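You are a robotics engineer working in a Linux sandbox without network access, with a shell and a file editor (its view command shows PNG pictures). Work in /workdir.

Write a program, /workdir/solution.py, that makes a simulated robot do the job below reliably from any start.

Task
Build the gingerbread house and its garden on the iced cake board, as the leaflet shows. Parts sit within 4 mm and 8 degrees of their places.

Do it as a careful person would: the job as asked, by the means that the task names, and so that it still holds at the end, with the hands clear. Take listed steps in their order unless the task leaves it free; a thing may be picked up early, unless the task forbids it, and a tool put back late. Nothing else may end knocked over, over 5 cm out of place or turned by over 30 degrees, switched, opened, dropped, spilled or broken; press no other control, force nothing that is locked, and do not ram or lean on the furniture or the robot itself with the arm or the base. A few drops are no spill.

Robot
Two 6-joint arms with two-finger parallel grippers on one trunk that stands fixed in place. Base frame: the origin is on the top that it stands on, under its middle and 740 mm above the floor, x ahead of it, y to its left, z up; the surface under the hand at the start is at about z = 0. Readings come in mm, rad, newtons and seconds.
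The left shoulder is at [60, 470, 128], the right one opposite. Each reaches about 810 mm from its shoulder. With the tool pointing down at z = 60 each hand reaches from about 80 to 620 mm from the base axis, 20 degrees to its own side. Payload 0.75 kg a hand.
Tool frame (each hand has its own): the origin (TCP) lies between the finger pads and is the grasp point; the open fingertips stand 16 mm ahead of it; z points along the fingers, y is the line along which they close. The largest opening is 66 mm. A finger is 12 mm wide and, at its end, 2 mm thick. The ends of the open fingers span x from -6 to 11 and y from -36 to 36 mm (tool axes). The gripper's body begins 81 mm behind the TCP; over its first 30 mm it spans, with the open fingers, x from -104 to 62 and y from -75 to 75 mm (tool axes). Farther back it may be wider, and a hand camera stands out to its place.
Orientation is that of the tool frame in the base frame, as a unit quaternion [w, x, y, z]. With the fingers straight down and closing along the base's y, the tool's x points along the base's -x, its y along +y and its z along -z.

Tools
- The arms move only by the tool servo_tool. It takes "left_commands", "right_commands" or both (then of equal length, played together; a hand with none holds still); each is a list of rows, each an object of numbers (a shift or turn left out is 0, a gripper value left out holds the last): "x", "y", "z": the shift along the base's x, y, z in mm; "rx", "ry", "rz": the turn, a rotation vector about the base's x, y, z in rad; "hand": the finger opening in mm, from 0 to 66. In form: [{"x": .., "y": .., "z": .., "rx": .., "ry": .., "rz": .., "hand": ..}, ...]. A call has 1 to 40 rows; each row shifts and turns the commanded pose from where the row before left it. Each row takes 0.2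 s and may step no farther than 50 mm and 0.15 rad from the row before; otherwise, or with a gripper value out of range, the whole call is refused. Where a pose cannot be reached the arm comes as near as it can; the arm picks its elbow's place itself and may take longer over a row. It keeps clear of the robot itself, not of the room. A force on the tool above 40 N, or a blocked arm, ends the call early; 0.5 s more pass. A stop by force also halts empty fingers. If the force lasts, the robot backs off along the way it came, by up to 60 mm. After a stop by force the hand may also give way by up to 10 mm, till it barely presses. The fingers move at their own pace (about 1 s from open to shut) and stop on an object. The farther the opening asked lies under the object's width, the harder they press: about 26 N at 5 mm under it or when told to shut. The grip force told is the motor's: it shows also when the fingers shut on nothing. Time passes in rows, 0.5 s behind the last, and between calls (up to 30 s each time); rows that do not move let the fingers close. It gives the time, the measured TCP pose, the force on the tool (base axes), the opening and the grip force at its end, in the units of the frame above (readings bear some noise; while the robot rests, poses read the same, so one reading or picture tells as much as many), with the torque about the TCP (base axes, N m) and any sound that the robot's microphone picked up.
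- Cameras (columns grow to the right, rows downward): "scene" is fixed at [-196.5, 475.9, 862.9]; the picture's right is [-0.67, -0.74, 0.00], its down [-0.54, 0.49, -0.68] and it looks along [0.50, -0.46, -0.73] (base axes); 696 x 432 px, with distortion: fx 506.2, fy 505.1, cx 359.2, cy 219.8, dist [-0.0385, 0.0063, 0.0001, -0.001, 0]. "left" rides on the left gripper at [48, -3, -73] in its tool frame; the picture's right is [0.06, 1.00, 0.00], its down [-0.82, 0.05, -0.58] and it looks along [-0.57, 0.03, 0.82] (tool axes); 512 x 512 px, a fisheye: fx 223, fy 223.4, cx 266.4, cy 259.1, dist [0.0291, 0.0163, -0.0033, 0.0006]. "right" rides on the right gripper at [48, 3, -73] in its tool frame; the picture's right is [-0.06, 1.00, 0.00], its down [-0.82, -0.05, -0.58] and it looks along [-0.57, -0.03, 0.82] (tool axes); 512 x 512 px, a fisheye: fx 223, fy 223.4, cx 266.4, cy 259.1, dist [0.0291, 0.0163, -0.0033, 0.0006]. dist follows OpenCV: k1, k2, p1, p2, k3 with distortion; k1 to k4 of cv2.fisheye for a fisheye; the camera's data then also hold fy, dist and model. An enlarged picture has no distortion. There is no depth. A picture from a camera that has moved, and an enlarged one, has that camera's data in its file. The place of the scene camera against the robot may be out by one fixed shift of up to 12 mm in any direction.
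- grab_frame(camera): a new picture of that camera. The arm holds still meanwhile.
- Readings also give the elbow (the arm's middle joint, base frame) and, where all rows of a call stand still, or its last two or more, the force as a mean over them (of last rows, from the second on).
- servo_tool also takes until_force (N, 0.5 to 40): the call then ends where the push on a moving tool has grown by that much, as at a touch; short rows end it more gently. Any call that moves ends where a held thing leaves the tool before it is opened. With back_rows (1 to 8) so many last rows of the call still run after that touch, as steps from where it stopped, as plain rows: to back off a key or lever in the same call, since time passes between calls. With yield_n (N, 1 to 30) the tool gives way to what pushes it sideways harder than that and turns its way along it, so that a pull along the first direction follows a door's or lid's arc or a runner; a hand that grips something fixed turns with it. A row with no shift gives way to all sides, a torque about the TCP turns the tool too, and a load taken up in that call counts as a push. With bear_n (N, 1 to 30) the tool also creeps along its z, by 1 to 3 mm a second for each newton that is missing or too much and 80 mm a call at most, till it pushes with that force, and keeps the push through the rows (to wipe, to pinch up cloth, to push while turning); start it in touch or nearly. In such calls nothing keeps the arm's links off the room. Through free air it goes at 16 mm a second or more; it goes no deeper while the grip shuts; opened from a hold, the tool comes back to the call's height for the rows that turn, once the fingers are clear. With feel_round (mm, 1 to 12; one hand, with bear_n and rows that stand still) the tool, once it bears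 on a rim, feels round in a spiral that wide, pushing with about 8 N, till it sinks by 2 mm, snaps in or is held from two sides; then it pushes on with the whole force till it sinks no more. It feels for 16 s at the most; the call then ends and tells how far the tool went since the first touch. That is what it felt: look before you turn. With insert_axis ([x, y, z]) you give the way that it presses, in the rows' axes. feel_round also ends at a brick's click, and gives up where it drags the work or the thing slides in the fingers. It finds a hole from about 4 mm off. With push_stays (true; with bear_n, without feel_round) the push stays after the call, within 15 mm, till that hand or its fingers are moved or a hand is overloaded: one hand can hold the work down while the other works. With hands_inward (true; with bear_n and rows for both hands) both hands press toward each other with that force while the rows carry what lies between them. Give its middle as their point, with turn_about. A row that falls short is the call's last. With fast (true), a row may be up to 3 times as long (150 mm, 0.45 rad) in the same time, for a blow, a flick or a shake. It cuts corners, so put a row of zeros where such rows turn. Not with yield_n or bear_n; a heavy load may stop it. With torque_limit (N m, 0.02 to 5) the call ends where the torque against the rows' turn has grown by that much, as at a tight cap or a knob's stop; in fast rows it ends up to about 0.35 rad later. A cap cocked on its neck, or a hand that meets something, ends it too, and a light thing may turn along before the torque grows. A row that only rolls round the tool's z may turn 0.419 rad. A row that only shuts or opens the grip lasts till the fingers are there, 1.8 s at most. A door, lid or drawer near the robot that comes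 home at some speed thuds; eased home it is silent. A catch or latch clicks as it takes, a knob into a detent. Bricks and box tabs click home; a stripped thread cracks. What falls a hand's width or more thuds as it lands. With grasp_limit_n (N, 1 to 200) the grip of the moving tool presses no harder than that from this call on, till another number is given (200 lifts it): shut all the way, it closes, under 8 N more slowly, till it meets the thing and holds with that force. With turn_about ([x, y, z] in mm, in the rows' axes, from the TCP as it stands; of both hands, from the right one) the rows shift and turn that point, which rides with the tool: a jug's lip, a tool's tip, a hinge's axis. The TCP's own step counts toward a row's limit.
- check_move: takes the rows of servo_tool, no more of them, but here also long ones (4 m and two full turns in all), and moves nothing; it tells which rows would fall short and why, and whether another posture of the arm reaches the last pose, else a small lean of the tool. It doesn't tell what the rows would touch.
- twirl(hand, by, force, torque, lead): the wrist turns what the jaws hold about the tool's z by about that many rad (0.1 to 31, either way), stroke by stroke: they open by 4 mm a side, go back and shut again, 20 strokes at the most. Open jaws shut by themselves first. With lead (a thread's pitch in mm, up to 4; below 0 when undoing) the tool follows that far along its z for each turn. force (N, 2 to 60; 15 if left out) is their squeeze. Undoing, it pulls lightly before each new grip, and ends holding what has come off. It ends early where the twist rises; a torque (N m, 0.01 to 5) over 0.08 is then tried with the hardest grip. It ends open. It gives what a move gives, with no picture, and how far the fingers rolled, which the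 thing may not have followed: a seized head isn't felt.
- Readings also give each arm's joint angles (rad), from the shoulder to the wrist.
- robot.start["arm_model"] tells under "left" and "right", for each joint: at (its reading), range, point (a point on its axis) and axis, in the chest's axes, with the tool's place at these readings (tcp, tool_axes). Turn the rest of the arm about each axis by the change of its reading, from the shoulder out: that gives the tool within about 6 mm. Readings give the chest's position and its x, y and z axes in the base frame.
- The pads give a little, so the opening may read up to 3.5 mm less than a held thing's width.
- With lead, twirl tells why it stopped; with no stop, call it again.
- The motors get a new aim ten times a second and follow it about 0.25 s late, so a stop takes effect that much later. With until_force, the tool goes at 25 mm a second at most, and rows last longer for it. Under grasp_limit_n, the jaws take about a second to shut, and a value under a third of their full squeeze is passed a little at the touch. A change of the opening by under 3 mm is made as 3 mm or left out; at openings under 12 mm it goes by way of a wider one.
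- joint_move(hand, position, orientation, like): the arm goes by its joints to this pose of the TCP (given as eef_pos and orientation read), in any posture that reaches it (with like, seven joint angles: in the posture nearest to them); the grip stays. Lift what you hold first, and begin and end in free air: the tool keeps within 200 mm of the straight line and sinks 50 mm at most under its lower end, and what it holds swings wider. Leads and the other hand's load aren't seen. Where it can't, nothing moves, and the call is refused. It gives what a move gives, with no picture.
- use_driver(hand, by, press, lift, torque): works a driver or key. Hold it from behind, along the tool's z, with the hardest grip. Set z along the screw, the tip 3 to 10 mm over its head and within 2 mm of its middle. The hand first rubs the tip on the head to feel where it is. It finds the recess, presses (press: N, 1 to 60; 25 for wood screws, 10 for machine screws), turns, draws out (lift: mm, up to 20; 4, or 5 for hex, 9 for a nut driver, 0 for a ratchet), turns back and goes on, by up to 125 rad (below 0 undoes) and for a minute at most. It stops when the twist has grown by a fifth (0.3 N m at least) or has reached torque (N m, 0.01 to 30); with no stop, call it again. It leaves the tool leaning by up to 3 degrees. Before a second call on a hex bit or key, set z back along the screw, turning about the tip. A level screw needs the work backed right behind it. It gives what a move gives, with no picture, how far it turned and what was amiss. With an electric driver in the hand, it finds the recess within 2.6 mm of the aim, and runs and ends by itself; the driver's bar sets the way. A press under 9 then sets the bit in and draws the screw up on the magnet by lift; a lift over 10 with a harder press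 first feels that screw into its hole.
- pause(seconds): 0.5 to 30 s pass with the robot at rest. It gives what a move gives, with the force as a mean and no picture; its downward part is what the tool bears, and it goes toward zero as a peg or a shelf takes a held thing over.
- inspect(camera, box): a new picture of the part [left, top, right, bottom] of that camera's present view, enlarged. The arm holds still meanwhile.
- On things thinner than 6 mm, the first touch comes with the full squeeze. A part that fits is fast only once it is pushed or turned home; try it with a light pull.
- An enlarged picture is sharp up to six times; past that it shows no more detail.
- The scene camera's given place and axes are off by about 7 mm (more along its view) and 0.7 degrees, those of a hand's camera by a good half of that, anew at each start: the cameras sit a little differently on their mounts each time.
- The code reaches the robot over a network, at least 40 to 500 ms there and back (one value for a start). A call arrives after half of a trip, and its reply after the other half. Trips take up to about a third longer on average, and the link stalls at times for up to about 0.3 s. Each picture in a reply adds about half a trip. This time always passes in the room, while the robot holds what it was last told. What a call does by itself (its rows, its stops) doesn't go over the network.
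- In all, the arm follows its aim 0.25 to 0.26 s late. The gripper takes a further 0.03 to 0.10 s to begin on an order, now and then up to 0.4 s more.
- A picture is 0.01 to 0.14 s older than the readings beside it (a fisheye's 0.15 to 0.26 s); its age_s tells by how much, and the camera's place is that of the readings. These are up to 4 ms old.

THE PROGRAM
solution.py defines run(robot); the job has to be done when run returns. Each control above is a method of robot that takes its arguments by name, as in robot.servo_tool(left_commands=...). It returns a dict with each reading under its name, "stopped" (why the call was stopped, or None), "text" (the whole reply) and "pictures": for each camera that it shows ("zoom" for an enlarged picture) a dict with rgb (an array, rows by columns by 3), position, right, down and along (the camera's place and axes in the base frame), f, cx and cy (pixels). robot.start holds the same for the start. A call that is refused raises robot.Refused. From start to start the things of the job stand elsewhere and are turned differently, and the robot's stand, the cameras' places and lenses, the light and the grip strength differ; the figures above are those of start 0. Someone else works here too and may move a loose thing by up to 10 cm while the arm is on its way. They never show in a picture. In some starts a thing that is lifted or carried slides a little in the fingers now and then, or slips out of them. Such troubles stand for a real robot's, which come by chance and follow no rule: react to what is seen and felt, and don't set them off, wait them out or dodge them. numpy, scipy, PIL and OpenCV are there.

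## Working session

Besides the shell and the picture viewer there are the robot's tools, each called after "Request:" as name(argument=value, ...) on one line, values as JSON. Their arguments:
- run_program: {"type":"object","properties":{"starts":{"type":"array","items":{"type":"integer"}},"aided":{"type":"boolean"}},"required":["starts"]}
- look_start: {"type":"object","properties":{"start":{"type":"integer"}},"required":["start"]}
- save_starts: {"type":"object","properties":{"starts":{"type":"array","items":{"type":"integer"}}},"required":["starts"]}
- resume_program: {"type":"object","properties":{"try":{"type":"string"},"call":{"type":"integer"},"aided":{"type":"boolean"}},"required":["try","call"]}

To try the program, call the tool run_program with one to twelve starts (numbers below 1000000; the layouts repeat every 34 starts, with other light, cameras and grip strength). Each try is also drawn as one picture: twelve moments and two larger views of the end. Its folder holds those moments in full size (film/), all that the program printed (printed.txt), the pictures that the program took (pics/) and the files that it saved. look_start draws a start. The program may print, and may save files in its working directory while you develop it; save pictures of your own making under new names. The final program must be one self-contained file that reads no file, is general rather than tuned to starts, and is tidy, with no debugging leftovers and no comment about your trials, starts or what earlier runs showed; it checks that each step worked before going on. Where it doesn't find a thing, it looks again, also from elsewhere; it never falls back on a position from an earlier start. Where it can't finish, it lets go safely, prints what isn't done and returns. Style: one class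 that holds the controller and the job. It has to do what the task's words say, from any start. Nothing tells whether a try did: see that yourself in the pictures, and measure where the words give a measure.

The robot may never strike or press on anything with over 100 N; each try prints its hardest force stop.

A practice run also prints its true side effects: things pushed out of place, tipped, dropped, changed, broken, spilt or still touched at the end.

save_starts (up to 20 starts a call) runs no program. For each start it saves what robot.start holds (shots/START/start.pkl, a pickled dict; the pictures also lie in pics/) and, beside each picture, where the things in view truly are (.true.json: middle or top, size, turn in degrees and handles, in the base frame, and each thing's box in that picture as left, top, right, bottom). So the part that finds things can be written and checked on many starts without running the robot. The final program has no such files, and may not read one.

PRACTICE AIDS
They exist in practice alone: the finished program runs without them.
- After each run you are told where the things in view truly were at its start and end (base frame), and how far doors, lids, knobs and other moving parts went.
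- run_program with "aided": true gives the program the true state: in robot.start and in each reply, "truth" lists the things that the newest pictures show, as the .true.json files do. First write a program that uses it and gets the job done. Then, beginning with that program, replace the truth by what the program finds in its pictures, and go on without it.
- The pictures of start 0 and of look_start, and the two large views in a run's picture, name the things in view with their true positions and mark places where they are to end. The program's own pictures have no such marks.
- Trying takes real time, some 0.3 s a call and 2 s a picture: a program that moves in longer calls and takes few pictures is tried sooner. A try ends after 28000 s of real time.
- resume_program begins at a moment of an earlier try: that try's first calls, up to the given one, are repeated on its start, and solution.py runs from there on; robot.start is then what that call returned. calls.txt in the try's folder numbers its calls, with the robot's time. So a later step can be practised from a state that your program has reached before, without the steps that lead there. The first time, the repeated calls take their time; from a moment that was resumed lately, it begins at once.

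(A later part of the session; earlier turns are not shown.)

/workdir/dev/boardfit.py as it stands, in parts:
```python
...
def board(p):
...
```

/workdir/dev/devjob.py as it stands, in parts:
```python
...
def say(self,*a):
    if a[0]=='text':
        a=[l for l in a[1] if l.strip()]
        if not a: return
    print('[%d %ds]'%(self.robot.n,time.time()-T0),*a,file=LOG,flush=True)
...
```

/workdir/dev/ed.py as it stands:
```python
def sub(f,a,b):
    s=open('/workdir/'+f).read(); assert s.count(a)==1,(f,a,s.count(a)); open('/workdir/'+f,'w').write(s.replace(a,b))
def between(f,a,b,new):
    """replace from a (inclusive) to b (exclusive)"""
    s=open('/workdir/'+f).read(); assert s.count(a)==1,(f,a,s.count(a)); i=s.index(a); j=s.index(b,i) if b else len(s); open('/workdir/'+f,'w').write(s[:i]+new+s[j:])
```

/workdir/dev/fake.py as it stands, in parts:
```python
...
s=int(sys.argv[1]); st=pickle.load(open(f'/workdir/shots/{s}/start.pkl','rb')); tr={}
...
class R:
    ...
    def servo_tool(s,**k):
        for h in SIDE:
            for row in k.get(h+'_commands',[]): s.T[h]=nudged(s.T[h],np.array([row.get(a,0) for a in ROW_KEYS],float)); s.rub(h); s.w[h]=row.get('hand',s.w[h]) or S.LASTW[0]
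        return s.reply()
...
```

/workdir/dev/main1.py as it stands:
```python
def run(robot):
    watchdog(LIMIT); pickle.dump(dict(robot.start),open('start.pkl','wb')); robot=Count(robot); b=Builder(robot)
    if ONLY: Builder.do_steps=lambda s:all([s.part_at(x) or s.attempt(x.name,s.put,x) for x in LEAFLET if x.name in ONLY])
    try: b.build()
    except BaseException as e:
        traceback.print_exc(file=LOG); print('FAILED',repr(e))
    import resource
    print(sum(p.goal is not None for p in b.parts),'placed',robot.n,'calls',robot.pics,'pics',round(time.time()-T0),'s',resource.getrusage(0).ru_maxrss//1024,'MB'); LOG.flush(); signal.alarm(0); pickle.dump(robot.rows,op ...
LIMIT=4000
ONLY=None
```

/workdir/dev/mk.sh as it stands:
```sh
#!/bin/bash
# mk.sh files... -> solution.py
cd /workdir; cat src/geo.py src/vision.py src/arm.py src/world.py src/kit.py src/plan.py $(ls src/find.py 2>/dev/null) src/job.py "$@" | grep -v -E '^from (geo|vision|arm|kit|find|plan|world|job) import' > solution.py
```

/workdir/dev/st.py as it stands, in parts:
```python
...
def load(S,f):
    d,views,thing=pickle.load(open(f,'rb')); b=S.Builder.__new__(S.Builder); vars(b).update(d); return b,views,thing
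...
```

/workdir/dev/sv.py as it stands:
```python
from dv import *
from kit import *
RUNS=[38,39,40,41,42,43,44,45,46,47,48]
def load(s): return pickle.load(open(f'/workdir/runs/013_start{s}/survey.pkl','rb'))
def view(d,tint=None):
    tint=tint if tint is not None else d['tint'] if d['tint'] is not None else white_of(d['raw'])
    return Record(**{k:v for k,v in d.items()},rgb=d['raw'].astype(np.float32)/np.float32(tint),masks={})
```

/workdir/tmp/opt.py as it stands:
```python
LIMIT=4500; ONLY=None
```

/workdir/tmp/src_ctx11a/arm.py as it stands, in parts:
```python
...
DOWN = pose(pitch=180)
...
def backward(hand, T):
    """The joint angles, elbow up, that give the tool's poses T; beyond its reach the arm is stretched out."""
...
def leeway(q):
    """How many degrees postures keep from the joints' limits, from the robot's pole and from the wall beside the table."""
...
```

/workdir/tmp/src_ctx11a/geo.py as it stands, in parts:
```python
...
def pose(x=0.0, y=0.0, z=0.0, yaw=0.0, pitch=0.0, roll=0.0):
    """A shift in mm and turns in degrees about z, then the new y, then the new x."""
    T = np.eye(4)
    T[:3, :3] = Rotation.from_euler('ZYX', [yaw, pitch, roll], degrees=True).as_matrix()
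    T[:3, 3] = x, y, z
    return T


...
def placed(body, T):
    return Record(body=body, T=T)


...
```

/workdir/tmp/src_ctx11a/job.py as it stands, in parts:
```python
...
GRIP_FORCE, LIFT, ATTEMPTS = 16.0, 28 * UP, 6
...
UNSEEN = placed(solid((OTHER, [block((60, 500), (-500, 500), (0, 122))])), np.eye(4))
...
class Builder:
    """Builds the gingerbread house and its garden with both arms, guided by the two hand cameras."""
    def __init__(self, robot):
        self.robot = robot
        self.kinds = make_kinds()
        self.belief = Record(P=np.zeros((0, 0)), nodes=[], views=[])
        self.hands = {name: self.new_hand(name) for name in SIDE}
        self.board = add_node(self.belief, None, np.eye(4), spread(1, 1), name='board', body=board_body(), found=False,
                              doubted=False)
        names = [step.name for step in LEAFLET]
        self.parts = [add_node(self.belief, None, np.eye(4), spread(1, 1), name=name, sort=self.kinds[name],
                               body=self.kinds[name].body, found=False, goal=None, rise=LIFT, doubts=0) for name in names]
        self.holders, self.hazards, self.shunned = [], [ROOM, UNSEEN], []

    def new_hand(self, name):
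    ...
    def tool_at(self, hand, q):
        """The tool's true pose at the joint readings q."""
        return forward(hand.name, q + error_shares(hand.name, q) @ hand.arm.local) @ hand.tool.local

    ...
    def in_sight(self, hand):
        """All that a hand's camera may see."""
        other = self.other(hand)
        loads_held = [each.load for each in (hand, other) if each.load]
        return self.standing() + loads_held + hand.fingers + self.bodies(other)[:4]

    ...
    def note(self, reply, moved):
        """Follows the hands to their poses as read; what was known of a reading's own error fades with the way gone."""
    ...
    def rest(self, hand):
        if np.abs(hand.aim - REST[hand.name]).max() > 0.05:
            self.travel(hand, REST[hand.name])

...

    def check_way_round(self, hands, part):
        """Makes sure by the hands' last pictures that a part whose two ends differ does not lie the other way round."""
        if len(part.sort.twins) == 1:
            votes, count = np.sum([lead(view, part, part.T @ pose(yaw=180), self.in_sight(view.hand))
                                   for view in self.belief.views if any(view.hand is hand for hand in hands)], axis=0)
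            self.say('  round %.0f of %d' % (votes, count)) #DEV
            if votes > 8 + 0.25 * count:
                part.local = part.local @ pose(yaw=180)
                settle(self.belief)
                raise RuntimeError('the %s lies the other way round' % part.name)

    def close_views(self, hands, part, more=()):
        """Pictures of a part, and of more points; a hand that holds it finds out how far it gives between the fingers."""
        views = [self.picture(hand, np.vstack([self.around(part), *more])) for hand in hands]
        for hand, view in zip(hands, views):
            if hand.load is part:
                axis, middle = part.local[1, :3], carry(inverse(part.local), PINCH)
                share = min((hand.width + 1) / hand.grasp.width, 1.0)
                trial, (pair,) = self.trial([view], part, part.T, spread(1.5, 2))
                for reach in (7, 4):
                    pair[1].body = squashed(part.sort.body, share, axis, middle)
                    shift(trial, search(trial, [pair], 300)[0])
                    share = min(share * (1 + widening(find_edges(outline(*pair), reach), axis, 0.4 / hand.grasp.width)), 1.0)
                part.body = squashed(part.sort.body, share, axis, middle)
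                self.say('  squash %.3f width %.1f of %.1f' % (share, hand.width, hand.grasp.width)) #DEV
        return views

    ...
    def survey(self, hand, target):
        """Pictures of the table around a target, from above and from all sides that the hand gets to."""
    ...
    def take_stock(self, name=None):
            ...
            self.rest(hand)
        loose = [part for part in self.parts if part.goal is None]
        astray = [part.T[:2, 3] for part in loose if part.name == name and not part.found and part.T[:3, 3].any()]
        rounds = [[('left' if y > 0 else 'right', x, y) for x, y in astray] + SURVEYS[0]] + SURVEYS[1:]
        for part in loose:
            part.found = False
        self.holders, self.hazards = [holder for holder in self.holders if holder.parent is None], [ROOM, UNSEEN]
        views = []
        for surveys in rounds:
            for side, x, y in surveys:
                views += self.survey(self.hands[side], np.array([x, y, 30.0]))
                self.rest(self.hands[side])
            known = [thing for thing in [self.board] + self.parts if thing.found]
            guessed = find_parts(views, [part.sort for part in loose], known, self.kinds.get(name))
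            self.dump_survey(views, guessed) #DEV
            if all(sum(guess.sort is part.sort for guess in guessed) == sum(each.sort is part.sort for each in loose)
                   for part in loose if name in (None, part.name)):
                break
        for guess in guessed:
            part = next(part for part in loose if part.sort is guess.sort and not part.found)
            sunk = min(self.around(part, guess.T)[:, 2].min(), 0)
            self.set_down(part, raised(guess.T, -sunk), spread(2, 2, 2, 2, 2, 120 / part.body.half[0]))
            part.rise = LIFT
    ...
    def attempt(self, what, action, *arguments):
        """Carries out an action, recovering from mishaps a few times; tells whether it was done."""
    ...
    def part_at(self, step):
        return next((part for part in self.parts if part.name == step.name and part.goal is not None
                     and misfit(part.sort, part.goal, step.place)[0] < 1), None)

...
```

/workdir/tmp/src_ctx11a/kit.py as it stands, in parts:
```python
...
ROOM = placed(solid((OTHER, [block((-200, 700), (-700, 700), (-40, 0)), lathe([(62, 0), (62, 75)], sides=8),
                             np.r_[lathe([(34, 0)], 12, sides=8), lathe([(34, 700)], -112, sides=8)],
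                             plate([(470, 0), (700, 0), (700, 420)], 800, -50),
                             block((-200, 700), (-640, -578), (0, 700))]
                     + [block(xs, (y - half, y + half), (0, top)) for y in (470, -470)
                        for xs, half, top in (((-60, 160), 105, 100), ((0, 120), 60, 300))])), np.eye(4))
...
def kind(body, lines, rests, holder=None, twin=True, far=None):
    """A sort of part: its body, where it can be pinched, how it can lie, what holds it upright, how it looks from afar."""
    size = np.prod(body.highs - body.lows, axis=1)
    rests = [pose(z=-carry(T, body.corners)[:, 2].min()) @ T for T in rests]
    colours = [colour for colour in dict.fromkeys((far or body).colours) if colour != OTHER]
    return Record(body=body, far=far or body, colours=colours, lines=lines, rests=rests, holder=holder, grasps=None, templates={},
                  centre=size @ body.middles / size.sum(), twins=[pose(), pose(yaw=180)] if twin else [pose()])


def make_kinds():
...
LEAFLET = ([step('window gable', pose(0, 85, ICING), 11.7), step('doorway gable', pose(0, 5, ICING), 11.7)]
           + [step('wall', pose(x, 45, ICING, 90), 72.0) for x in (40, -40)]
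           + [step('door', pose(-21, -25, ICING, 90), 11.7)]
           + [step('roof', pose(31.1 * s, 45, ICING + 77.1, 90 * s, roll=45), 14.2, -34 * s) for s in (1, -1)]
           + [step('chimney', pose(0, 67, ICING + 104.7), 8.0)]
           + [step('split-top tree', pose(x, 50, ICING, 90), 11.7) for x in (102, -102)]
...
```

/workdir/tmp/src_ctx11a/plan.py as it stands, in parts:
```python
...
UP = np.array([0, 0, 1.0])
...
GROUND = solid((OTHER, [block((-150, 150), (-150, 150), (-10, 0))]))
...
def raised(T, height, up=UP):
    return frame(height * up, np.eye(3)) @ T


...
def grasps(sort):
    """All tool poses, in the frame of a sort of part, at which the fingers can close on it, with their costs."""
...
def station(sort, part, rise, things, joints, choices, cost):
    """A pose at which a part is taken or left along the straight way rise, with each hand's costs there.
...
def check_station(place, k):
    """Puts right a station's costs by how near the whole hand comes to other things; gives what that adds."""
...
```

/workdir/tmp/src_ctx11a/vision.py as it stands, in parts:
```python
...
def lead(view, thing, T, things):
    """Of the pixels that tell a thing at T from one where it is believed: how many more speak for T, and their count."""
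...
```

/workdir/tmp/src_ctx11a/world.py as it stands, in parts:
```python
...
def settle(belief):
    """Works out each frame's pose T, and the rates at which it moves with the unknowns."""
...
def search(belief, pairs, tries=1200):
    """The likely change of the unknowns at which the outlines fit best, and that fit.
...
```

```bash
cd /workdir/dev; cat > /tmp/fp2.py <<'E'
import sys; sys.path.insert(0,'/workdir/dev')
from sv import *
from plan import *
import plan
K=make_kinds(); joints=lambda h,T:backward(h,T)
for r in (150,180,210,240,270,300):
    T=pose(60+r*.7,470-r*.7,12)@DOWN
    print(r,[ (np.degrees(backward('left',x)).round(),round(float(leeway(backward('left',x))),1)) for x in (T,raised(T,40))])
for name,x,y in (('fence',235,335),('wall',230,-355),('split-top tree',321,-261),('cane',322,-199),('door',203,-396)):
    sort=K[name]
    for yaw in (0,45,90):
        T=pose(x,y,0,yaw)@sort.rests[1]; ch=grasps(sort); ground=placed(GROUND,pose(x,y,0))
        st=station(sort,T,28*UP,[ROOM,ground],joints,ch,0)
        c=np.minimum(*st.costs.values()); live=np.nonzero(np.isfinite(c))[0]
        for k in live[np.argsort(c[live])][:60]: check_station(st,k)
        c=np.minimum(*st.costs.values())
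        print(name,yaw,len(live),np.isfinite(c).sum(),np.sort(c)[:3].round(1))
E
python3 /tmp/fp2.py
```

```text
150 [(array([ 45., -22., 159.,  -0.,  44.,  45.]), -9.3), (array([ 45., -31., 154.,  -0.,  57.,  45.]), -16.2)]
180 [(array([ 45., -16., 153.,  -0.,  43.,  45.]), -3.5), (array([ 45., -24., 149.,  -0.,  54.,  45.]), -10.2)]
210 [(array([ 45., -10., 148.,  -0.,  42.,  45.]), 1.7), (array([ 45., -17., 144.,  -0.,  53.,  45.]), -4.7)]
240 [(array([ 45.,  -5., 142.,  -0.,  43.,  45.]), 6.5), (array([ 45., -11., 139.,  -0.,  53.,  45.]), 0.5)]
270 [(array([ 45.,  -0., 136.,  -0.,  44.,  45.]), 10.9), (array([ 45.,  -6., 133.,  -0.,  53.,  45.]), 5.4)]
300 [(array([ 45.,   5., 130.,  -0.,  45.,  45.]), 15.2), (array([ 45.,  -1., 127.,  -0.,  54.,  45.]), 10.2)]
fence 0 1 1 [4.9 inf inf]
fence 45 2 2 [4.6 4.8 inf]
fence 90 3 3 [4.6 4.8 5. ]
wall 0 2 2 [5.6 6.1 inf]
wall 45 3 3 [4.6 5.1 5.4]
wall 90 6 6 [4.2 4.2 5.4]
split-top tree 0 4 4 [2.8 2.8 4.3]
split-top tree 45 4 4 [2.8 2.8 4.3]
split-top tree 90 4 4 [2.8 2.8 4.3]
cane 0 4 4 [2.8 2.8 4.1]
cane 45 4 4 [2.8 2.8 4.1]
cane 90 4 4 [2.8 2.8 4.1]
door 0 0 0 [inf inf inf]
door 45 0 0 [inf inf inf]
door 90 0 0 [inf inf inf]
```

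```bash
cd /workdir; cat > /tmp/e3.py <<'E'
import sys; sys.path.insert(0,'/workdir/dev')
from ed import *
J='src/job.py'
between(J,'    def check_way_round','    def close_views','''    def check_way_round(self, hands, part):
        """Makes sure by the hands' last pictures that a part does not lie end for end, if its ends differ or it has fallen over."""
        if len(part.sort.twins) == 1 or part.parent is None and part.T[2, 2] < 0.9:
            votes, count = np.sum([lead(view, part, part.T @ part.sort.flip, self.in_sight(view.hand))
                                   for view in self.belief.views if any(view.hand is hand for hand in hands)], axis=0)
            self.say('  round %.0f of %d' % (votes, count)) #DEV
            if votes > 8 + 0.25 * count:
                part.local = part.local @ part.sort.flip
                settle(self.belief)
                raise RuntimeError('the %s lies the other way round' % part.name)

''')
sub('src/kit.py',"twins=[pose(), pose(yaw=180)] if twin else [pose()])","""twins=[pose(), pose(yaw=180)] if twin else [pose()],
                  flip=pose(*2 * body.middle, pitch=180) if twin else pose(yaw=180))""")
sub(J,"""        for surveys in rounds:
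""","""        self.searches += 1
        for count, surveys in enumerate(rounds, 1):
""")
sub(J,"""                views += self.survey(self.hands[side], np.array([x, y, 30.0]))
                self.rest(self.hands[side])
""","""                views += self.survey(self.hands[side], np.array([x, y, 30.0]))
                self.rest(self.hands[side])
            if count < min(self.searches, 2):
                continue
""")
sub(J,"        self.shunned = []\n        for tries","        self.shunned, self.searches = [], 0\n        for tries")
sub(J,"self.holders, self.hazards, self.shunned = [], [ROOM, UNSEEN], []","self.holders, self.hazards, self.shunned, self.searches = [], [ROOM, UNSEEN], [], 0")
E
python3 /tmp/e3.py; cat dev/ed.py; grep -n "def check_way_round" -A14 src/job.py | head -20; ls runs/018_start69 | grep -v '^v0\|^v1' | head -30
```

```text
def sub(f,a,b):
    s=open('/workdir/'+f).read(); assert s.count(a)==1,(f,a,s.count(a)); open('/workdir/'+f,'w').write(s.replace(a,b))
def between(f,a,b,new):
    """replace from a (inclusive) to b (exclusive)"""
    s=open('/workdir/'+f).read(); assert s.count(a)==1,(f,a,s.count(a)); i=s.index(a); j=s.index(b,i) if b else len(s); open('/workdir/'+f,'w').write(s[:i]+new+s[j:])
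339:    def check_way_round(self, hands, part):
340-        """Makes sure by the hands' last pictures that a part does not lie end for end, if its ends differ or it has fallen over."""
341-        if len(part.sort.twins) == 1 or part.parent is None and part.T[2, 2] < 0.9:
342-            votes, count = np.sum([lead(view, part, part.T @ part.sort.flip, self.in_sight(view.hand))
343-                                   for view in self.belief.views if any(view.hand is hand for hand in hands)], axis=0)
344-            self.say('  round %.0f of %d' % (votes, count)) #DEV
345-            if votes > 8 + 0.25 * count:
346-                part.local = part.local @ part.sort.flip
347-                settle(self.belief)
348-                raise RuntimeError('the %s lies the other way round' % part.name)
349-
350-    def close_views(self, hands, part, more=()):
351-        """Pictures of a part, and of more points; a hand that holds it finds out how far it gives between the fingers."""
352-        views = [self.picture(hand, np.vstack([self.around(part), *more])) for hand in hands]
353-        for hand, view in zip(hands, views):
calls.txt
film
film.png
log.txt
pics
printed.txt
rows.pkl
snap
solution.py
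start.pkl
survey1240.pkl
survey1266.pkl
survey1294.pkl
survey1326.pkl
survey73.pkl
survey894.pkl
survey920.pkl
survey948.pkl
survey980.pkl
```

```bash
cd /workdir; cat > dev/drops.py <<'E'
# dev only: opens the fingers once on chosen parts, to practise finding fallen parts
GROUPS=[('window gable','doorway gable','wall','roof','chimney'),('door','split-top tree','pointed tree'),('fence','lollipop','cane')]
_put=Builder.put; _drive=Builder.drive; _lift=Builder.lift; _build=Builder.build
DROP=Record(mode=None,done=set(),rng=None,lifted=False)
def build(self):
    import re
    m=re.search(r'(\d+)$',os.getcwd()); n=int(m[1]) if m else int(abs(self.robot.start['right_eef_pos'][0])*10)
    DROP.rng=np.random.default_rng(n); g=GROUPS[n%3]; DROP.n=n; self.say('GROUP',n,g)
    Builder.do_steps=lambda s:all([s.part_at(x) or s.attempt(x.name,s.put,x) for x in LEAFLET if x.name in g])
    Builder.look_over=lambda s:None
    return _build(self)
def put(self,step):
    k=[x is step for x in LEAFLET].index(True)
    if k not in DROP.done:
        DROP.done.add(k); DROP.lifted=False
        DROP.mode=None if k in ((0,2,5),(1,3,6))[DROP.n%2] else DROP.rng.choice(['lift','early','early','late'])
    return _put(self,step)
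def drop(self,hand):
    self.say('DROP',hand.load.name,DROP.mode,hand.load.T[:3,3].round()); DROP.mode=None
    self.robot.servo_tool(**{hand.name+'_commands':[{'hand':min(hand.width+10.,66.)},{'x':0.},{'x':0.}]})
    r=self.robot.servo_tool(**{hand.name+'_commands':[{'hand':0.},{'x':0.}]},grasp_limit_n=GRIP_FORCE); self.note(r,hand)
    self.say('after drop',hand.width,r['text'].count('thud'))
    for each in self.hands.values(): each.command,each.aim=None,each.arm.q
    raise RuntimeError('induced drop')
def lift(self,hand):
    _lift(self,hand); DROP.lifted=True
    if DROP.mode=='lift': drop(self,hand)
def drive(self,hand,postures):
    if DROP.lifted and hand.load and len(postures)>6 and DROP.mode in('early','late'):
        if DROP.mode=='early': _drive(self,hand,postures[:4]); drop(self,hand)
        elif self.tool_at(hand,postures[-1])[2,3]<215 and np.linalg.norm(self.tool_at(hand,postures[-1])[:2,3]-self.board.T[:2,3])<190:
            _drive(self,hand,postures[:-3]); drop(self,hand)
    _drive(self,hand,postures)
Builder.build=build; Builder.put=put; Builder.lift=lift; Builder.drive=drive
E
echo "LIMIT=4200; ONLY=None" > tmp/opt.py; dev/mk.sh dev/devjob.py dev/main1.py dev/drops.py tmp/opt.py; (timeout 280 python3 dev/fake.py 4 270 2>&1 | tail -8) & (timeout 280 python3 dev/fake.py 6 270 2>&1 | tail -8); wait; grep -h "DROP\|GROUP" tmp/fake4/log.txt tmp/fake6/log.txt; head -5 runs/018_start69/printed.txt
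```

```text
door: induced drop
split-top tree: induced drop
split-top tree: induced drop
pointed tree: induced drop
pointed tree: induced drop
Not in place: window gable, doorway gable, wall, wall, roof, roof, chimney, fence, fence, lollipop, cane, cane.
5 placed 359 calls 89 pics 31 s 239 MB
doorway gable: induced drop
wall: induced drop
roof: induced drop
chimney: induced drop
Not in place: door, split-top tree, split-top tree, pointed tree, pointed tree, fence, fence, lollipop, cane, cane.
7 placed 491 calls 119 pics 55 s 242 MB
[0 0s] GROUP 4 ('door', 'split-top tree', 'pointed tree')
[92 4s] DROP door early [ 223. -188.   44.]
    if DROP.mode=='early': _drive(self,hand,postures[:4]); drop(self,hand)
[143 14s] DROP split-top tree late [ 371. -107.   45.]
[193 19s] DROP split-top tree late [370. 105.  95.]
[243 23s] DROP pointed tree early [ 404. -150.   80.]
    if DROP.mode=='early': _drive(self,hand,postures[:4]); drop(self,hand)
[310 28s] DROP pointed tree late [368. 102. 143.]
[0 0s] GROUP 6 ('window gable', 'doorway gable', 'wall', 'roof', 'chimney')
[140 13s] DROP doorway gable early [434. 367.  50.]
    if DROP.mode=='early': _drive(self,hand,postures[:4]); drop(self,hand)
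[258 36s] DROP wall early [373. 372.  47.]
    if DROP.mode=='early': _drive(self,hand,postures[:4]); drop(self,hand)
[412 51s] DROP roof early [216. 224.  46.]
    if DROP.mode=='early': _drive(self,hand,postures[:4]); drop(self,hand)
[461 53s] DROP chimney early [ 163. -181.   39.]
    if DROP.mode=='early': _drive(self,hand,postures[:4]); drop(self,hand)
doorway gable: the doorway gable does not go in
roof: a part has slipped out of the fingers
roof: a move was stopped: out of reach
roof: the roof has swung round in the hand
roof: a move was stopped: stopped in row 9 (right hand): the held thing left the tool; the commanded pose is now the measured one
```

Request:
save_starts(starts=[102,103,104,105,106,107])

```text
shots/102: start.pkl, pics/000_scene.true.json, pics/000_right.true.json, pics/000_left.true.json
shots/103: start.pkl, pics/000_scene.true.json, pics/000_right.true.json, pics/000_left.true.json
shots/104: start.pkl, pics/000_scene.true.json, pics/000_right.true.json, pics/000_left.true.json
shots/105: start.pkl, pics/000_scene.true.json, pics/000_right.true.json, pics/000_left.true.json
shots/106: start.pkl, pics/000_scene.true.json, pics/000_right.true.json, pics/000_left.true.json
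shots/107: start.pkl, pics/000_scene.true.json, pics/000_right.true.json, pics/000_left.true.json
```

```bash
cd /workdir; python3 - <<'E'
import pickle
m={}
for s in range(102,108):
    st=pickle.load(open(f'shots/{s}/start.pkl','rb')); m[s]=[round(float(v),1) for v in list(st['right_eef_pos'])+list(st['left_eef_pos'])]
print(m)
import sys; sys.path.insert(0,'dev')
from ed import *
between('dev/drops.py',"    import re\n","    DROP.rng=","    M=%r; n=min(M,key=lambda k:np.abs(np.r_[self.robot.start['right_eef_pos'],self.robot.start['left_eef_pos']]-M[k]).sum())\n"%m)
E
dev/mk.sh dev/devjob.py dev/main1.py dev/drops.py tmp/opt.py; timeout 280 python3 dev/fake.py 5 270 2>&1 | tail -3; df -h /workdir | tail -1
```

```text
{102: [309.4, -340.0, 237.3, 290.4, -3.8, 212.9], 103: [296.3, -194.5, 305.7, 351.3, 48.9, 212.3], 104: [315.8, -274.4, 319.2, 352.8, 34.9, 212.2], 105: [367.8, -317.7, 276.3, 353.5, 29.2, 211.4], 106: [302.2, -289.7, 333.5, 353.9, 27.7, 212.9], 107: [388.8, -320.1, 257.7, 347.9, 69.7, 242.8]}
pointed tree: induced drop
Not in place: window gable, doorway gable, wall, wall, roof, roof, chimney, fence, fence, lollipop, cane, cane.
5 placed 356 calls 89 pics 24 s 235 MB
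/dev/vda        252G   10G   72G  13% /
```

Request:
run_program(starts=[102,103,104,105,106,107], aided=true)

```text
start 102: the program ran to its end; ended at 2957 s after 1324 calls; force stops 0; side effects: house roof0 is still touched; picture: runs/020_start102/film.png
truly, at the start (base frame, mm): iced cake board middle [264.0, -55.0, 15.0], turned -174.0 degrees; doorway gable middle [425.0, 342.0, 64.0], turned -90.0 degrees; gingerbread wall middle [360.0, 342.0, 40.0], turned -90.0 degrees; gingerbread roof middle [245.0, 342.0, 22.0], turned -90.0 degrees; window gable middle [425.0, 198.0, 64.0], turned -90.0 degrees; gingerbread wall middle [360.0, 198.0, 40.0], turned -90.0 degrees; gingerbread roof middle [202.0, 189.0, 22.0], turned -134.0 degrees; split-top tree biscuit middle [359.0, -252.0, 41.0], turned -88.0 degrees; pointed tree biscuit middle [424.0, -250.0, 46.0], turned -88.0 degrees; gingerbread fence middle [285.0, -258.0, 27.0], turned -88.0 degrees; candy cane middle [366.0, -443.0, 46.0], turned -88.0 degrees; split-top tree biscuit middle [363.0, -342.0, 41.0], turned -88.0 degrees; pointed tree biscuit middle [427.0, -340.0, 46.0], turned -88.0 degrees; gingerbread fence middle [288.0, -353.0, 27.0], turned -88.0 degrees; candy cane middle [431.0, -441.0, 46.0], turned -88.0 degrees; chocolate door biscuit middle [214.0, -257.0, 32.0], turned -88.0 degrees
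truly, at the end (base frame, mm): iced cake board middle [269.0, -51.0, 15.0], turned -174.0 degrees; doorway gable middle [271.0, -58.0, 68.0], turned -174.0 degrees; gingerbread wall middle [235.0, -100.0, 44.0], turned -86.0 degrees; gingerbread roof middle [254.0, -111.0, 172.0], turned 99.0 degrees; window gable middle [278.0, -136.0, 68.0], turned 6.0 degrees; gingerbread wall middle [328.0, -91.0, 65.0], turned -75.0 degrees; gingerbread roof middle [202.0, 189.0, 22.0], turned -134.0 degrees; split-top tree biscuit middle [359.0, -252.0, 41.0], turned -88.0 degrees; pointed tree biscuit middle [424.0, -250.0, 46.0], turned -88.0 degrees; gingerbread fence middle [285.0, -258.0, 27.0], turned -88.0 degrees; candy cane middle [366.0, -443.0, 46.0], turned -88.0 degrees; split-top tree biscuit middle [363.0, -342.0, 41.0], turned -88.0 degrees; pointed tree biscuit middle [427.0, -340.0, 46.0], turned -88.0 degrees; gingerbread fence middle [288.0, -353.0, 27.0], turned -88.0 degrees; candy cane middle [431.0, -441.0, 46.0], turned -88.0 degrees; chocolate door biscuit middle [214.0, -257.0, 32.0], turned -88.0 degrees
doorway gable: induced drop
doorway gable: the doorway gable is not where it was
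doorway gable: no doorway gable is found within reach
doorway gable: the fingers did not shut on the doorway gable
wall: the wall lies otherwise than it seemed
wall: the wall lies otherwise than it seemed
wall: the fingers did not shut on the wall
wall: induced drop
wall: the wall has swung round in the hand
wall: the wall lies otherwise than it seemed
roof: a move was stopped: out of reach
roof: a move was stopped: out of reach
roof: a move was stopped: out of reach
roof: a move was stopped: out of reach
roof: a move was stopped: out of reach
roof: a move was stopped: out of reach
roof: the wall does not sit in its place
roof: induced drop
roof: the roof does not go in
roof: a move was stopped: out of reach
roof: a move was stopped: out of reach
roof: a move was stopped: out of reach
chimney: no free way for the right hand
chimney: a move was stopped: out of reach
chimney: a move was stopped: out of reach
chimney: a move was stopped: out of reach
chimney: a move was stopped: out of reach
chimney: a move was stopped: out of reach
clearing the hands: a move was stopped: out of reach
clearing the hands: a move was stopped: out of reach
clearing the hands: a move was stopped: out of reach
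clearing the hands: a move was stopped: out of reach
clearing the hands: a move was stopped: out of reach
clearing the hands: a move was stopped: out of reach
Not in place: wall, door, roof, roof, chimney, split-top tree, split-top tree, pointed tree, pointed tree, fence, fence, lollipop, cane, cane.
3 placed 1324 calls 368 pics 3054 s 861 MB

start 103: the program ran to its end; ended at 1841 s after 970 calls; force stops 0; side effects: none; picture: runs/020_start103/film.png
truly, at the start (base frame, mm): iced cake board middle [324.0, 8.0, 15.0], turned -86.0 degrees; doorway gable middle [429.0, 401.0, 64.0], turned -89.0 degrees; gingerbread wall middle [364.0, 400.0, 40.0], turned -89.0 degrees; gingerbread roof middle [249.0, 398.0, 22.0], turned -89.0 degrees; window gable middle [431.0, 257.0, 64.0], turned -89.0 degrees; gingerbread wall middle [366.0, 256.0, 40.0], turned -89.0 degrees; gingerbread roof middle [200.0, 256.0, 22.0], turned -167.0 degrees; split-top tree biscuit middle [360.0, -205.0, 41.0], turned -90.0 degrees; pointed tree biscuit middle [425.0, -205.0, 46.0], turned -90.0 degrees; gingerbread fence middle [285.0, -208.0, 27.0], turned -90.0 degrees; candy cane middle [360.0, -397.0, 46.0], turned -90.0 degrees; split-top tree biscuit middle [360.0, -295.0, 41.0], turned -90.0 degrees; pointed tree biscuit middle [425.0, -295.0, 46.0], turned -90.0 degrees; gingerbread fence middle [285.0, -303.0, 27.0], turned -90.0 degrees; candy cane middle [425.0, -397.0, 46.0], turned -90.0 degrees; chocolate door biscuit middle [215.0, -205.0, 32.0], turned -90.0 degrees
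truly, at the end (base frame, mm): iced cake board middle [324.0, 7.0, 15.0], turned -86.0 degrees; doorway gable middle [429.0, 401.0, 64.0], turned -89.0 degrees; gingerbread wall middle [364.0, 400.0, 40.0], turned -89.0 degrees; gingerbread roof middle [249.0, 398.0, 22.0], turned -89.0 degrees; window gable middle [431.0, 257.0, 64.0], turned -89.0 degrees; gingerbread wall middle [366.0, 256.0, 40.0], turned -89.0 degrees; gingerbread roof middle [200.0, 256.0, 22.0], turned -167.0 degrees; split-top tree biscuit middle [367.0, 112.0, 45.0], turned 4.0 degrees; pointed tree biscuit middle [383.0, -91.0, 50.0], turned -85.0 degrees; gingerbread fence middle [286.0, -208.0, 27.0], turned -90.0 degrees; candy cane middle [361.0, -397.0, 46.0], turned -90.0 degrees; split-top tree biscuit middle [382.0, -91.0, 45.0], turned -175.0 degrees; pointed tree biscuit middle [366.0, 112.0, 50.0], turned 93.0 degrees; gingerbread fence middle [286.0, -303.0, 27.0], turned -90.0 degrees; candy cane middle [426.0, -397.0, 46.0], turned -90.0 degrees; chocolate door biscuit middle [298.0, 26.0, 36.0], turned -176.0 degrees
door: induced drop
split-top tree: induced drop
split-top tree: induced drop
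split-top tree: a move was stopped: stopped in row 8 (right hand): the held thing left the tool; the commanded pose is now the measured one
pointed tree: induced drop
pointed tree: induced drop
pointed tree: the pointed tree has swung round in the hand
pointed tree: the pointed tree does not go in
Not in place: window gable, doorway gable, wall, wall, roof, roof, chimney, fence, fence, lollipop, cane, cane.
5 placed 970 calls 238 pics 1963 s 634 MB

start 104: the program ran to its end; ended at 4346 s after 1360 calls; force stops 0; side effects: none; picture: runs/020_start104/film.png
truly, at the start (base frame, mm): iced cake board middle [263.0, 14.0, 15.0], turned 86.0 degrees; doorway gable middle [425.0, 392.0, 64.0], turned -90.0 degrees; gingerbread wall middle [360.0, 392.0, 40.0], turned -90.0 degrees; gingerbread roof middle [237.0, 357.0, 22.0], turned 91.0 degrees; window gable middle [425.0, 248.0, 64.0], turned -90.0 degrees; gingerbread wall middle [360.0, 248.0, 40.0], turned -90.0 degrees; gingerbread roof middle [120.0, 271.0, 12.0], turned -85.0 degrees; split-top tree biscuit middle [360.0, -205.0, 41.0], turned -90.0 degrees; pointed tree biscuit middle [425.0, -205.0, 46.0], turned -90.0 degrees; gingerbread fence middle [285.0, -208.0, 27.0], turned -90.0 degrees; candy cane middle [360.0, -397.0, 46.0], turned -90.0 degrees; split-top tree biscuit middle [360.0, -295.0, 41.0], turned -90.0 degrees; pointed tree biscuit middle [425.0, -295.0, 46.0], turned -90.0 degrees; gingerbread fence middle [285.0, -303.0, 27.0], turned -90.0 degrees; candy cane middle [425.0, -397.0, 46.0], turned -90.0 degrees; chocolate door biscuit middle [215.0, -205.0, 32.0], turned -90.0 degrees
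truly, at the end (base frame, mm): iced cake board middle [263.0, 15.0, 15.0], turned 86.0 degrees; doorway gable middle [425.0, 392.0, 64.0], turned -90.0 degrees; gingerbread wall middle [360.0, 392.0, 40.0], turned -90.0 degrees; gingerbread roof middle [237.0, 357.0, 22.0], turned 91.0 degrees; window gable middle [425.0, 248.0, 64.0], turned -90.0 degrees; gingerbread wall middle [360.0, 248.0, 40.0], turned -90.0 degrees; gingerbread roof middle [120.0, 271.0, 12.0], turned -85.0 degrees; split-top tree biscuit middle [358.0, -206.0, 41.0], turned -90.0 degrees; pointed tree biscuit middle [423.0, -206.0, 46.0], turned -90.0 degrees; gingerbread fence middle [366.0, 88.0, 31.0], turned 85.0 degrees; candy cane middle [387.0, -406.0, 14.0], turned -33.0 degrees; split-top tree biscuit middle [358.0, -296.0, 41.0], turned -90.0 degrees; pointed tree biscuit middle [423.0, -296.0, 46.0], turned -90.0 degrees; gingerbread fence middle [387.0, -78.0, 10.0], turned 86.0 degrees; candy cane middle [364.0, 46.0, 50.0], turned 85.0 degrees; chocolate door biscuit middle [213.0, -205.0, 32.0], turned -90.0 degrees
fence: induced drop
fence: induced drop
fence: no fence is found within reach
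fence: no fence is found within reach
fence: no fence is found within reach
fence: no fence is found within reach
fence: no fence is found within reach
lollipop: induced drop
lollipop: the lollipop is not where it was
lollipop: no lollipop is found within reach
lollipop: no lollipop is found within reach
lollipop: no lollipop is found within reach
lollipop: no lollipop is found within reach
cane: induced drop
cane: no cane is found within reach
cane: no cane is found within reach
cane: no cane is found within reach
cane: no cane is found within reach
cane: no cane is found within reach
cane: no cane is found within reach
Not in place: window gable, doorway gable, wall, wall, door, roof, roof, chimney, split-top tree, split-top tree, pointed tree, pointed tree, fence, lollipop, cane.
2 placed 1360 calls 543 pics 4110 s 881 MB

start 105: the program ran to its end; ended at 4308 s after 1754 calls; force stops 0; side effects: none; picture: runs/020_start105/film.png
truly, at the start (base frame, mm): iced cake board middle [302.0, 8.0, 15.0], turned -86.0 degrees; doorway gable middle [433.0, 395.0, 64.0], turned -90.0 degrees; gingerbread wall middle [368.0, 396.0, 40.0], turned -90.0 degrees; gingerbread roof middle [253.0, 397.0, 22.0], turned -90.0 degrees; window gable middle [432.0, 251.0, 64.0], turned -90.0 degrees; gingerbread wall middle [367.0, 252.0, 40.0], turned -90.0 degrees; gingerbread roof middle [254.0, 239.0, 22.0], turned -27.0 degrees; split-top tree biscuit middle [360.0, -205.0, 41.0], turned -90.0 degrees; pointed tree biscuit middle [425.0, -205.0, 46.0], turned -90.0 degrees; gingerbread fence middle [285.0, -208.0, 27.0], turned -90.0 degrees; candy cane middle [360.0, -397.0, 46.0], turned -90.0 degrees; split-top tree biscuit middle [360.0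, -295.0, 41.0], turned -90.0 degrees; pointed tree biscuit middle [425.0, -295.0, 46.0], turned -90.0 degrees; gingerbread fence middle [285.0, -303.0, 27.0], turned -90.0 degrees; candy cane middle [425.0, -397.0, 46.0], turned -90.0 degrees; chocolate door biscuit middle [215.0, -205.0, 32.0], turned -90.0 degrees
truly, at the end (base frame, mm): iced cake board middle [302.0, 11.0, 15.0], turned -86.0 degrees; doorway gable middle [307.0, 11.0, 68.0], turned 94.0 degrees; gingerbread wall middle [350.0, -26.0, 44.0], turned 4.0 degrees; gingerbread roof middle [246.0, 399.0, 22.0], turned -90.0 degrees; window gable middle [385.0, 16.0, 68.0], turned -85.0 degrees; gingerbread wall middle [274.0, 394.0, 30.0], turned -5.0 degrees; gingerbread roof middle [342.0, 53.0, 99.0], turned -176.0 degrees; split-top tree biscuit middle [360.0, -205.0, 41.0], turned -90.0 degrees; pointed tree biscuit middle [425.0, -205.0, 46.0], turned -90.0 degrees; gingerbread fence middle [285.0, -208.0, 27.0], turned -90.0 degrees; candy cane middle [360.0, -397.0, 46.0], turned -90.0 degrees; split-top tree biscuit middle [360.0, -295.0, 41.0], turned -90.0 degrees; pointed tree biscuit middle [425.0, -295.0, 46.0], turned -90.0 degrees; gingerbread fence middle [285.0, -303.0, 27.0], turned -90.0 degrees; candy cane middle [425.0, -397.0, 46.0], turned -90.0 degrees; chocolate door biscuit middle [215.0, -205.0, 32.0], turned -90.0 degrees
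window gable: induced drop
wall: induced drop
wall: a part has slipped out of the fingers
wall: the fingers did not shut on the wall
wall: the fingers did not shut on the wall
wall: the fingers did not shut on the wall
wall: the fingers did not shut on the wall
wall: the fingers did not shut on the wall
roof: the roof is not where it was
roof: the fingers did not shut on the roof
roof: induced drop
roof: a part has slipped out of the fingers
roof: the roof lies the other way round
roof: the roof lies the other way round
roof: a part has slipped out of the fingers
roof: the roof does not go in
roof: a move was stopped: stopped in row 3 (left hand): the held thing left the tool; the commanded pose is now the measured one
chimney: induced drop
chimney: no chimney is found within reach
FAILED KeyboardInterrupt('watchdog')
4 placed 1753 calls 516 pics 4200 s 950 MB

start 106: the program ran to its end; ended at 1922 s after 678 calls; force stops 1, the hardest at 44 N; side effects: none; picture: runs/020_start106/film.png
truly, at the start (base frame, mm): iced cake board middle [319.0, -1.0, 15.0], turned -89.0 degrees; doorway gable middle [437.0, 392.0, 64.0], turned -90.0 degrees; gingerbread wall middle [372.0, 392.0, 40.0], turned -90.0 degrees; gingerbread roof middle [272.0, 386.0, 22.0], turned -84.0 degrees; window gable middle [437.0, 248.0, 64.0], turned -90.0 degrees; gingerbread wall middle [372.0, 248.0, 40.0], turned -90.0 degrees; gingerbread roof middle [142.0, 213.0, 18.0], turned 8.0 degrees; split-top tree biscuit middle [360.0, -205.0, 41.0], turned -90.0 degrees; pointed tree biscuit middle [425.0, -205.0, 46.0], turned -90.0 degrees; gingerbread fence middle [285.0, -208.0, 27.0], turned -90.0 degrees; candy cane middle [360.0, -397.0, 46.0], turned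 -90.0 degrees; split-top tree biscuit middle [360.0, -295.0, 41.0], turned -90.0 degrees; pointed tree biscuit middle [425.0, -295.0, 46.0], turned -90.0 degrees; gingerbread fence middle [285.0, -303.0, 27.0], turned -90.0 degrees; candy cane middle [425.0, -397.0, 46.0], turned -90.0 degrees; chocolate door biscuit middle [215.0, -205.0, 32.0], turned -90.0 degrees
truly, at the end (base frame, mm): iced cake board middle [357.0, 7.0, 15.0], turned -109.0 degrees; doorway gable middle [437.0, 392.0, 64.0], turned -90.0 degrees; gingerbread wall middle [372.0, 392.0, 40.0], turned -90.0 degrees; gingerbread roof middle [272.0, 386.0, 22.0], turned -84.0 degrees; window gable middle [437.0, 248.0, 64.0], turned -90.0 degrees; gingerbread wall middle [372.0, 248.0, 40.0], turned -90.0 degrees; gingerbread roof middle [142.0, 213.0, 18.0], turned 8.0 degrees; split-top tree biscuit middle [372.0, -105.0, 45.0], turned 161.0 degrees; pointed tree biscuit middle [438.0, 88.0, 50.0], turned 71.0 degrees; gingerbread fence middle [281.0, -212.0, 27.0], turned -90.0 degrees; candy cane middle [355.0, -401.0, 46.0], turned -90.0 degrees; split-top tree biscuit middle [438.0, 88.0, 45.0], turned -19.0 degrees; pointed tree biscuit middle [373.0, -105.0, 50.0], turned -108.0 degrees; gingerbread fence middle [281.0, -307.0, 27.0], turned -90.0 degrees; candy cane middle [420.0, -401.0, 46.0], turned -90.0 degrees; chocolate door biscuit middle [341.0, 35.0, 36.0], turned -18.0 degrees
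door: induced drop
door: a move was stopped: stopped in row 2 (right hand): the force on the tool passed its limit at 44 N (the readings are from after the stop); the commanded pose is now the measured one
split-top tree: induced drop
split-top tree: a move was stopped: stopped in row 21 (right hand): the held thing left the tool; the commanded pose is now the measured one
split-top tree: a move was stopped: stopped in row 10 (right hand): the held thing left the tool; the commanded pose is now the measured one
split-top tree: the board is not where it was
split-top tree: induced drop
pointed tree: induced drop
pointed tree: induced drop
pointed tree: a move was stopped: stopped in row 5 (right hand): the held thing left the tool; the commanded pose is now the measured one
Not in place: window gable, doorway gable, wall, wall, roof, roof, chimney, fence, fence, lollipop, cane, cane.
5 placed 678 calls 174 pics 1778 s 614 MB

start 107: the program ran to its end; ended at 4152 s after 1139 calls; force stops 0; side effects: none; picture: runs/020_start107/film.png
truly, at the start (base frame, mm): iced cake board middle [310.0, 10.0, 15.0], turned -90.0 degrees; doorway gable middle [425.0, 392.0, 64.0], turned -90.0 degrees; gingerbread wall middle [360.0, 392.0, 40.0], turned -90.0 degrees; gingerbread roof middle [209.0, 358.0, 22.0], turned 144.0 degrees; window gable middle [425.0, 248.0, 64.0], turned -90.0 degrees; gingerbread wall middle [360.0, 248.0, 40.0], turned -90.0 degrees; gingerbread roof middle [123.0, 164.0, 17.0], turned -100.0 degrees; split-top tree biscuit middle [368.0, -209.0, 41.0], turned -91.0 degrees; pointed tree biscuit middle [433.0, -210.0, 46.0], turned -91.0 degrees; gingerbread fence middle [292.0, -211.0, 27.0], turned -91.0 degrees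; candy cane middle [365.0, -400.0, 46.0], turned -91.0 degrees; split-top tree biscuit middle [367.0, -299.0, 41.0], turned -91.0 degrees; pointed tree biscuit middle [432.0, -300.0, 46.0], turned -91.0 degrees; gingerbread fence middle [291.0, -306.0, 27.0], turned -91.0 degrees; candy cane middle [430.0, -401.0, 46.0], turned -91.0 degrees; chocolate door biscuit middle [223.0, -207.0, 32.0], turned -91.0 degrees
truly, at the end (base frame, mm): iced cake board middle [310.0, 10.0, 15.0], turned -90.0 degrees; doorway gable middle [425.0, 392.0, 64.0], turned -90.0 degrees; gingerbread wall middle [360.0, 392.0, 40.0], turned -90.0 degrees; gingerbread roof middle [209.0, 358.0, 22.0], turned 144.0 degrees; window gable middle [425.0, 248.0, 64.0], turned -90.0 degrees; gingerbread wall middle [360.0, 248.0, 40.0], turned -90.0 degrees; gingerbread roof middle [123.0, 164.0, 17.0], turned -100.0 degrees; split-top tree biscuit middle [367.0, -209.0, 41.0], turned -91.0 degrees; pointed tree biscuit middle [432.0, -210.0, 46.0], turned -91.0 degrees; gingerbread fence middle [212.0, -70.0, 31.0], turned 90.0 degrees; candy cane middle [212.0, -28.0, 50.0], turned -91.0 degrees; split-top tree biscuit middle [366.0, -299.0, 41.0], turned -91.0 degrees; pointed tree biscuit middle [431.0, -300.0, 46.0], turned -91.0 degrees; gingerbread fence middle [213.0, 91.0, 31.0], turned 90.0 degrees; candy cane middle [500.0, -530.0, 4.0], turned 12.0 degrees; chocolate door biscuit middle [222.0, -208.0, 32.0], turned -91.0 degrees
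fence: induced drop
fence: induced drop
fence: the fence is not where it was
lollipop: induced drop
lollipop: no lollipop is found within reach
lollipop: the lollipop is not where it was
lollipop: no lollipop is found within reach
lollipop: the lollipop is not where it was
lollipop: no lollipop is found within reach
cane: induced drop
cane: no cane is found within reach
FAILED KeyboardInterrupt('watchdog')
3 placed 1138 calls 427 pics 4200 s 1159 MB
```

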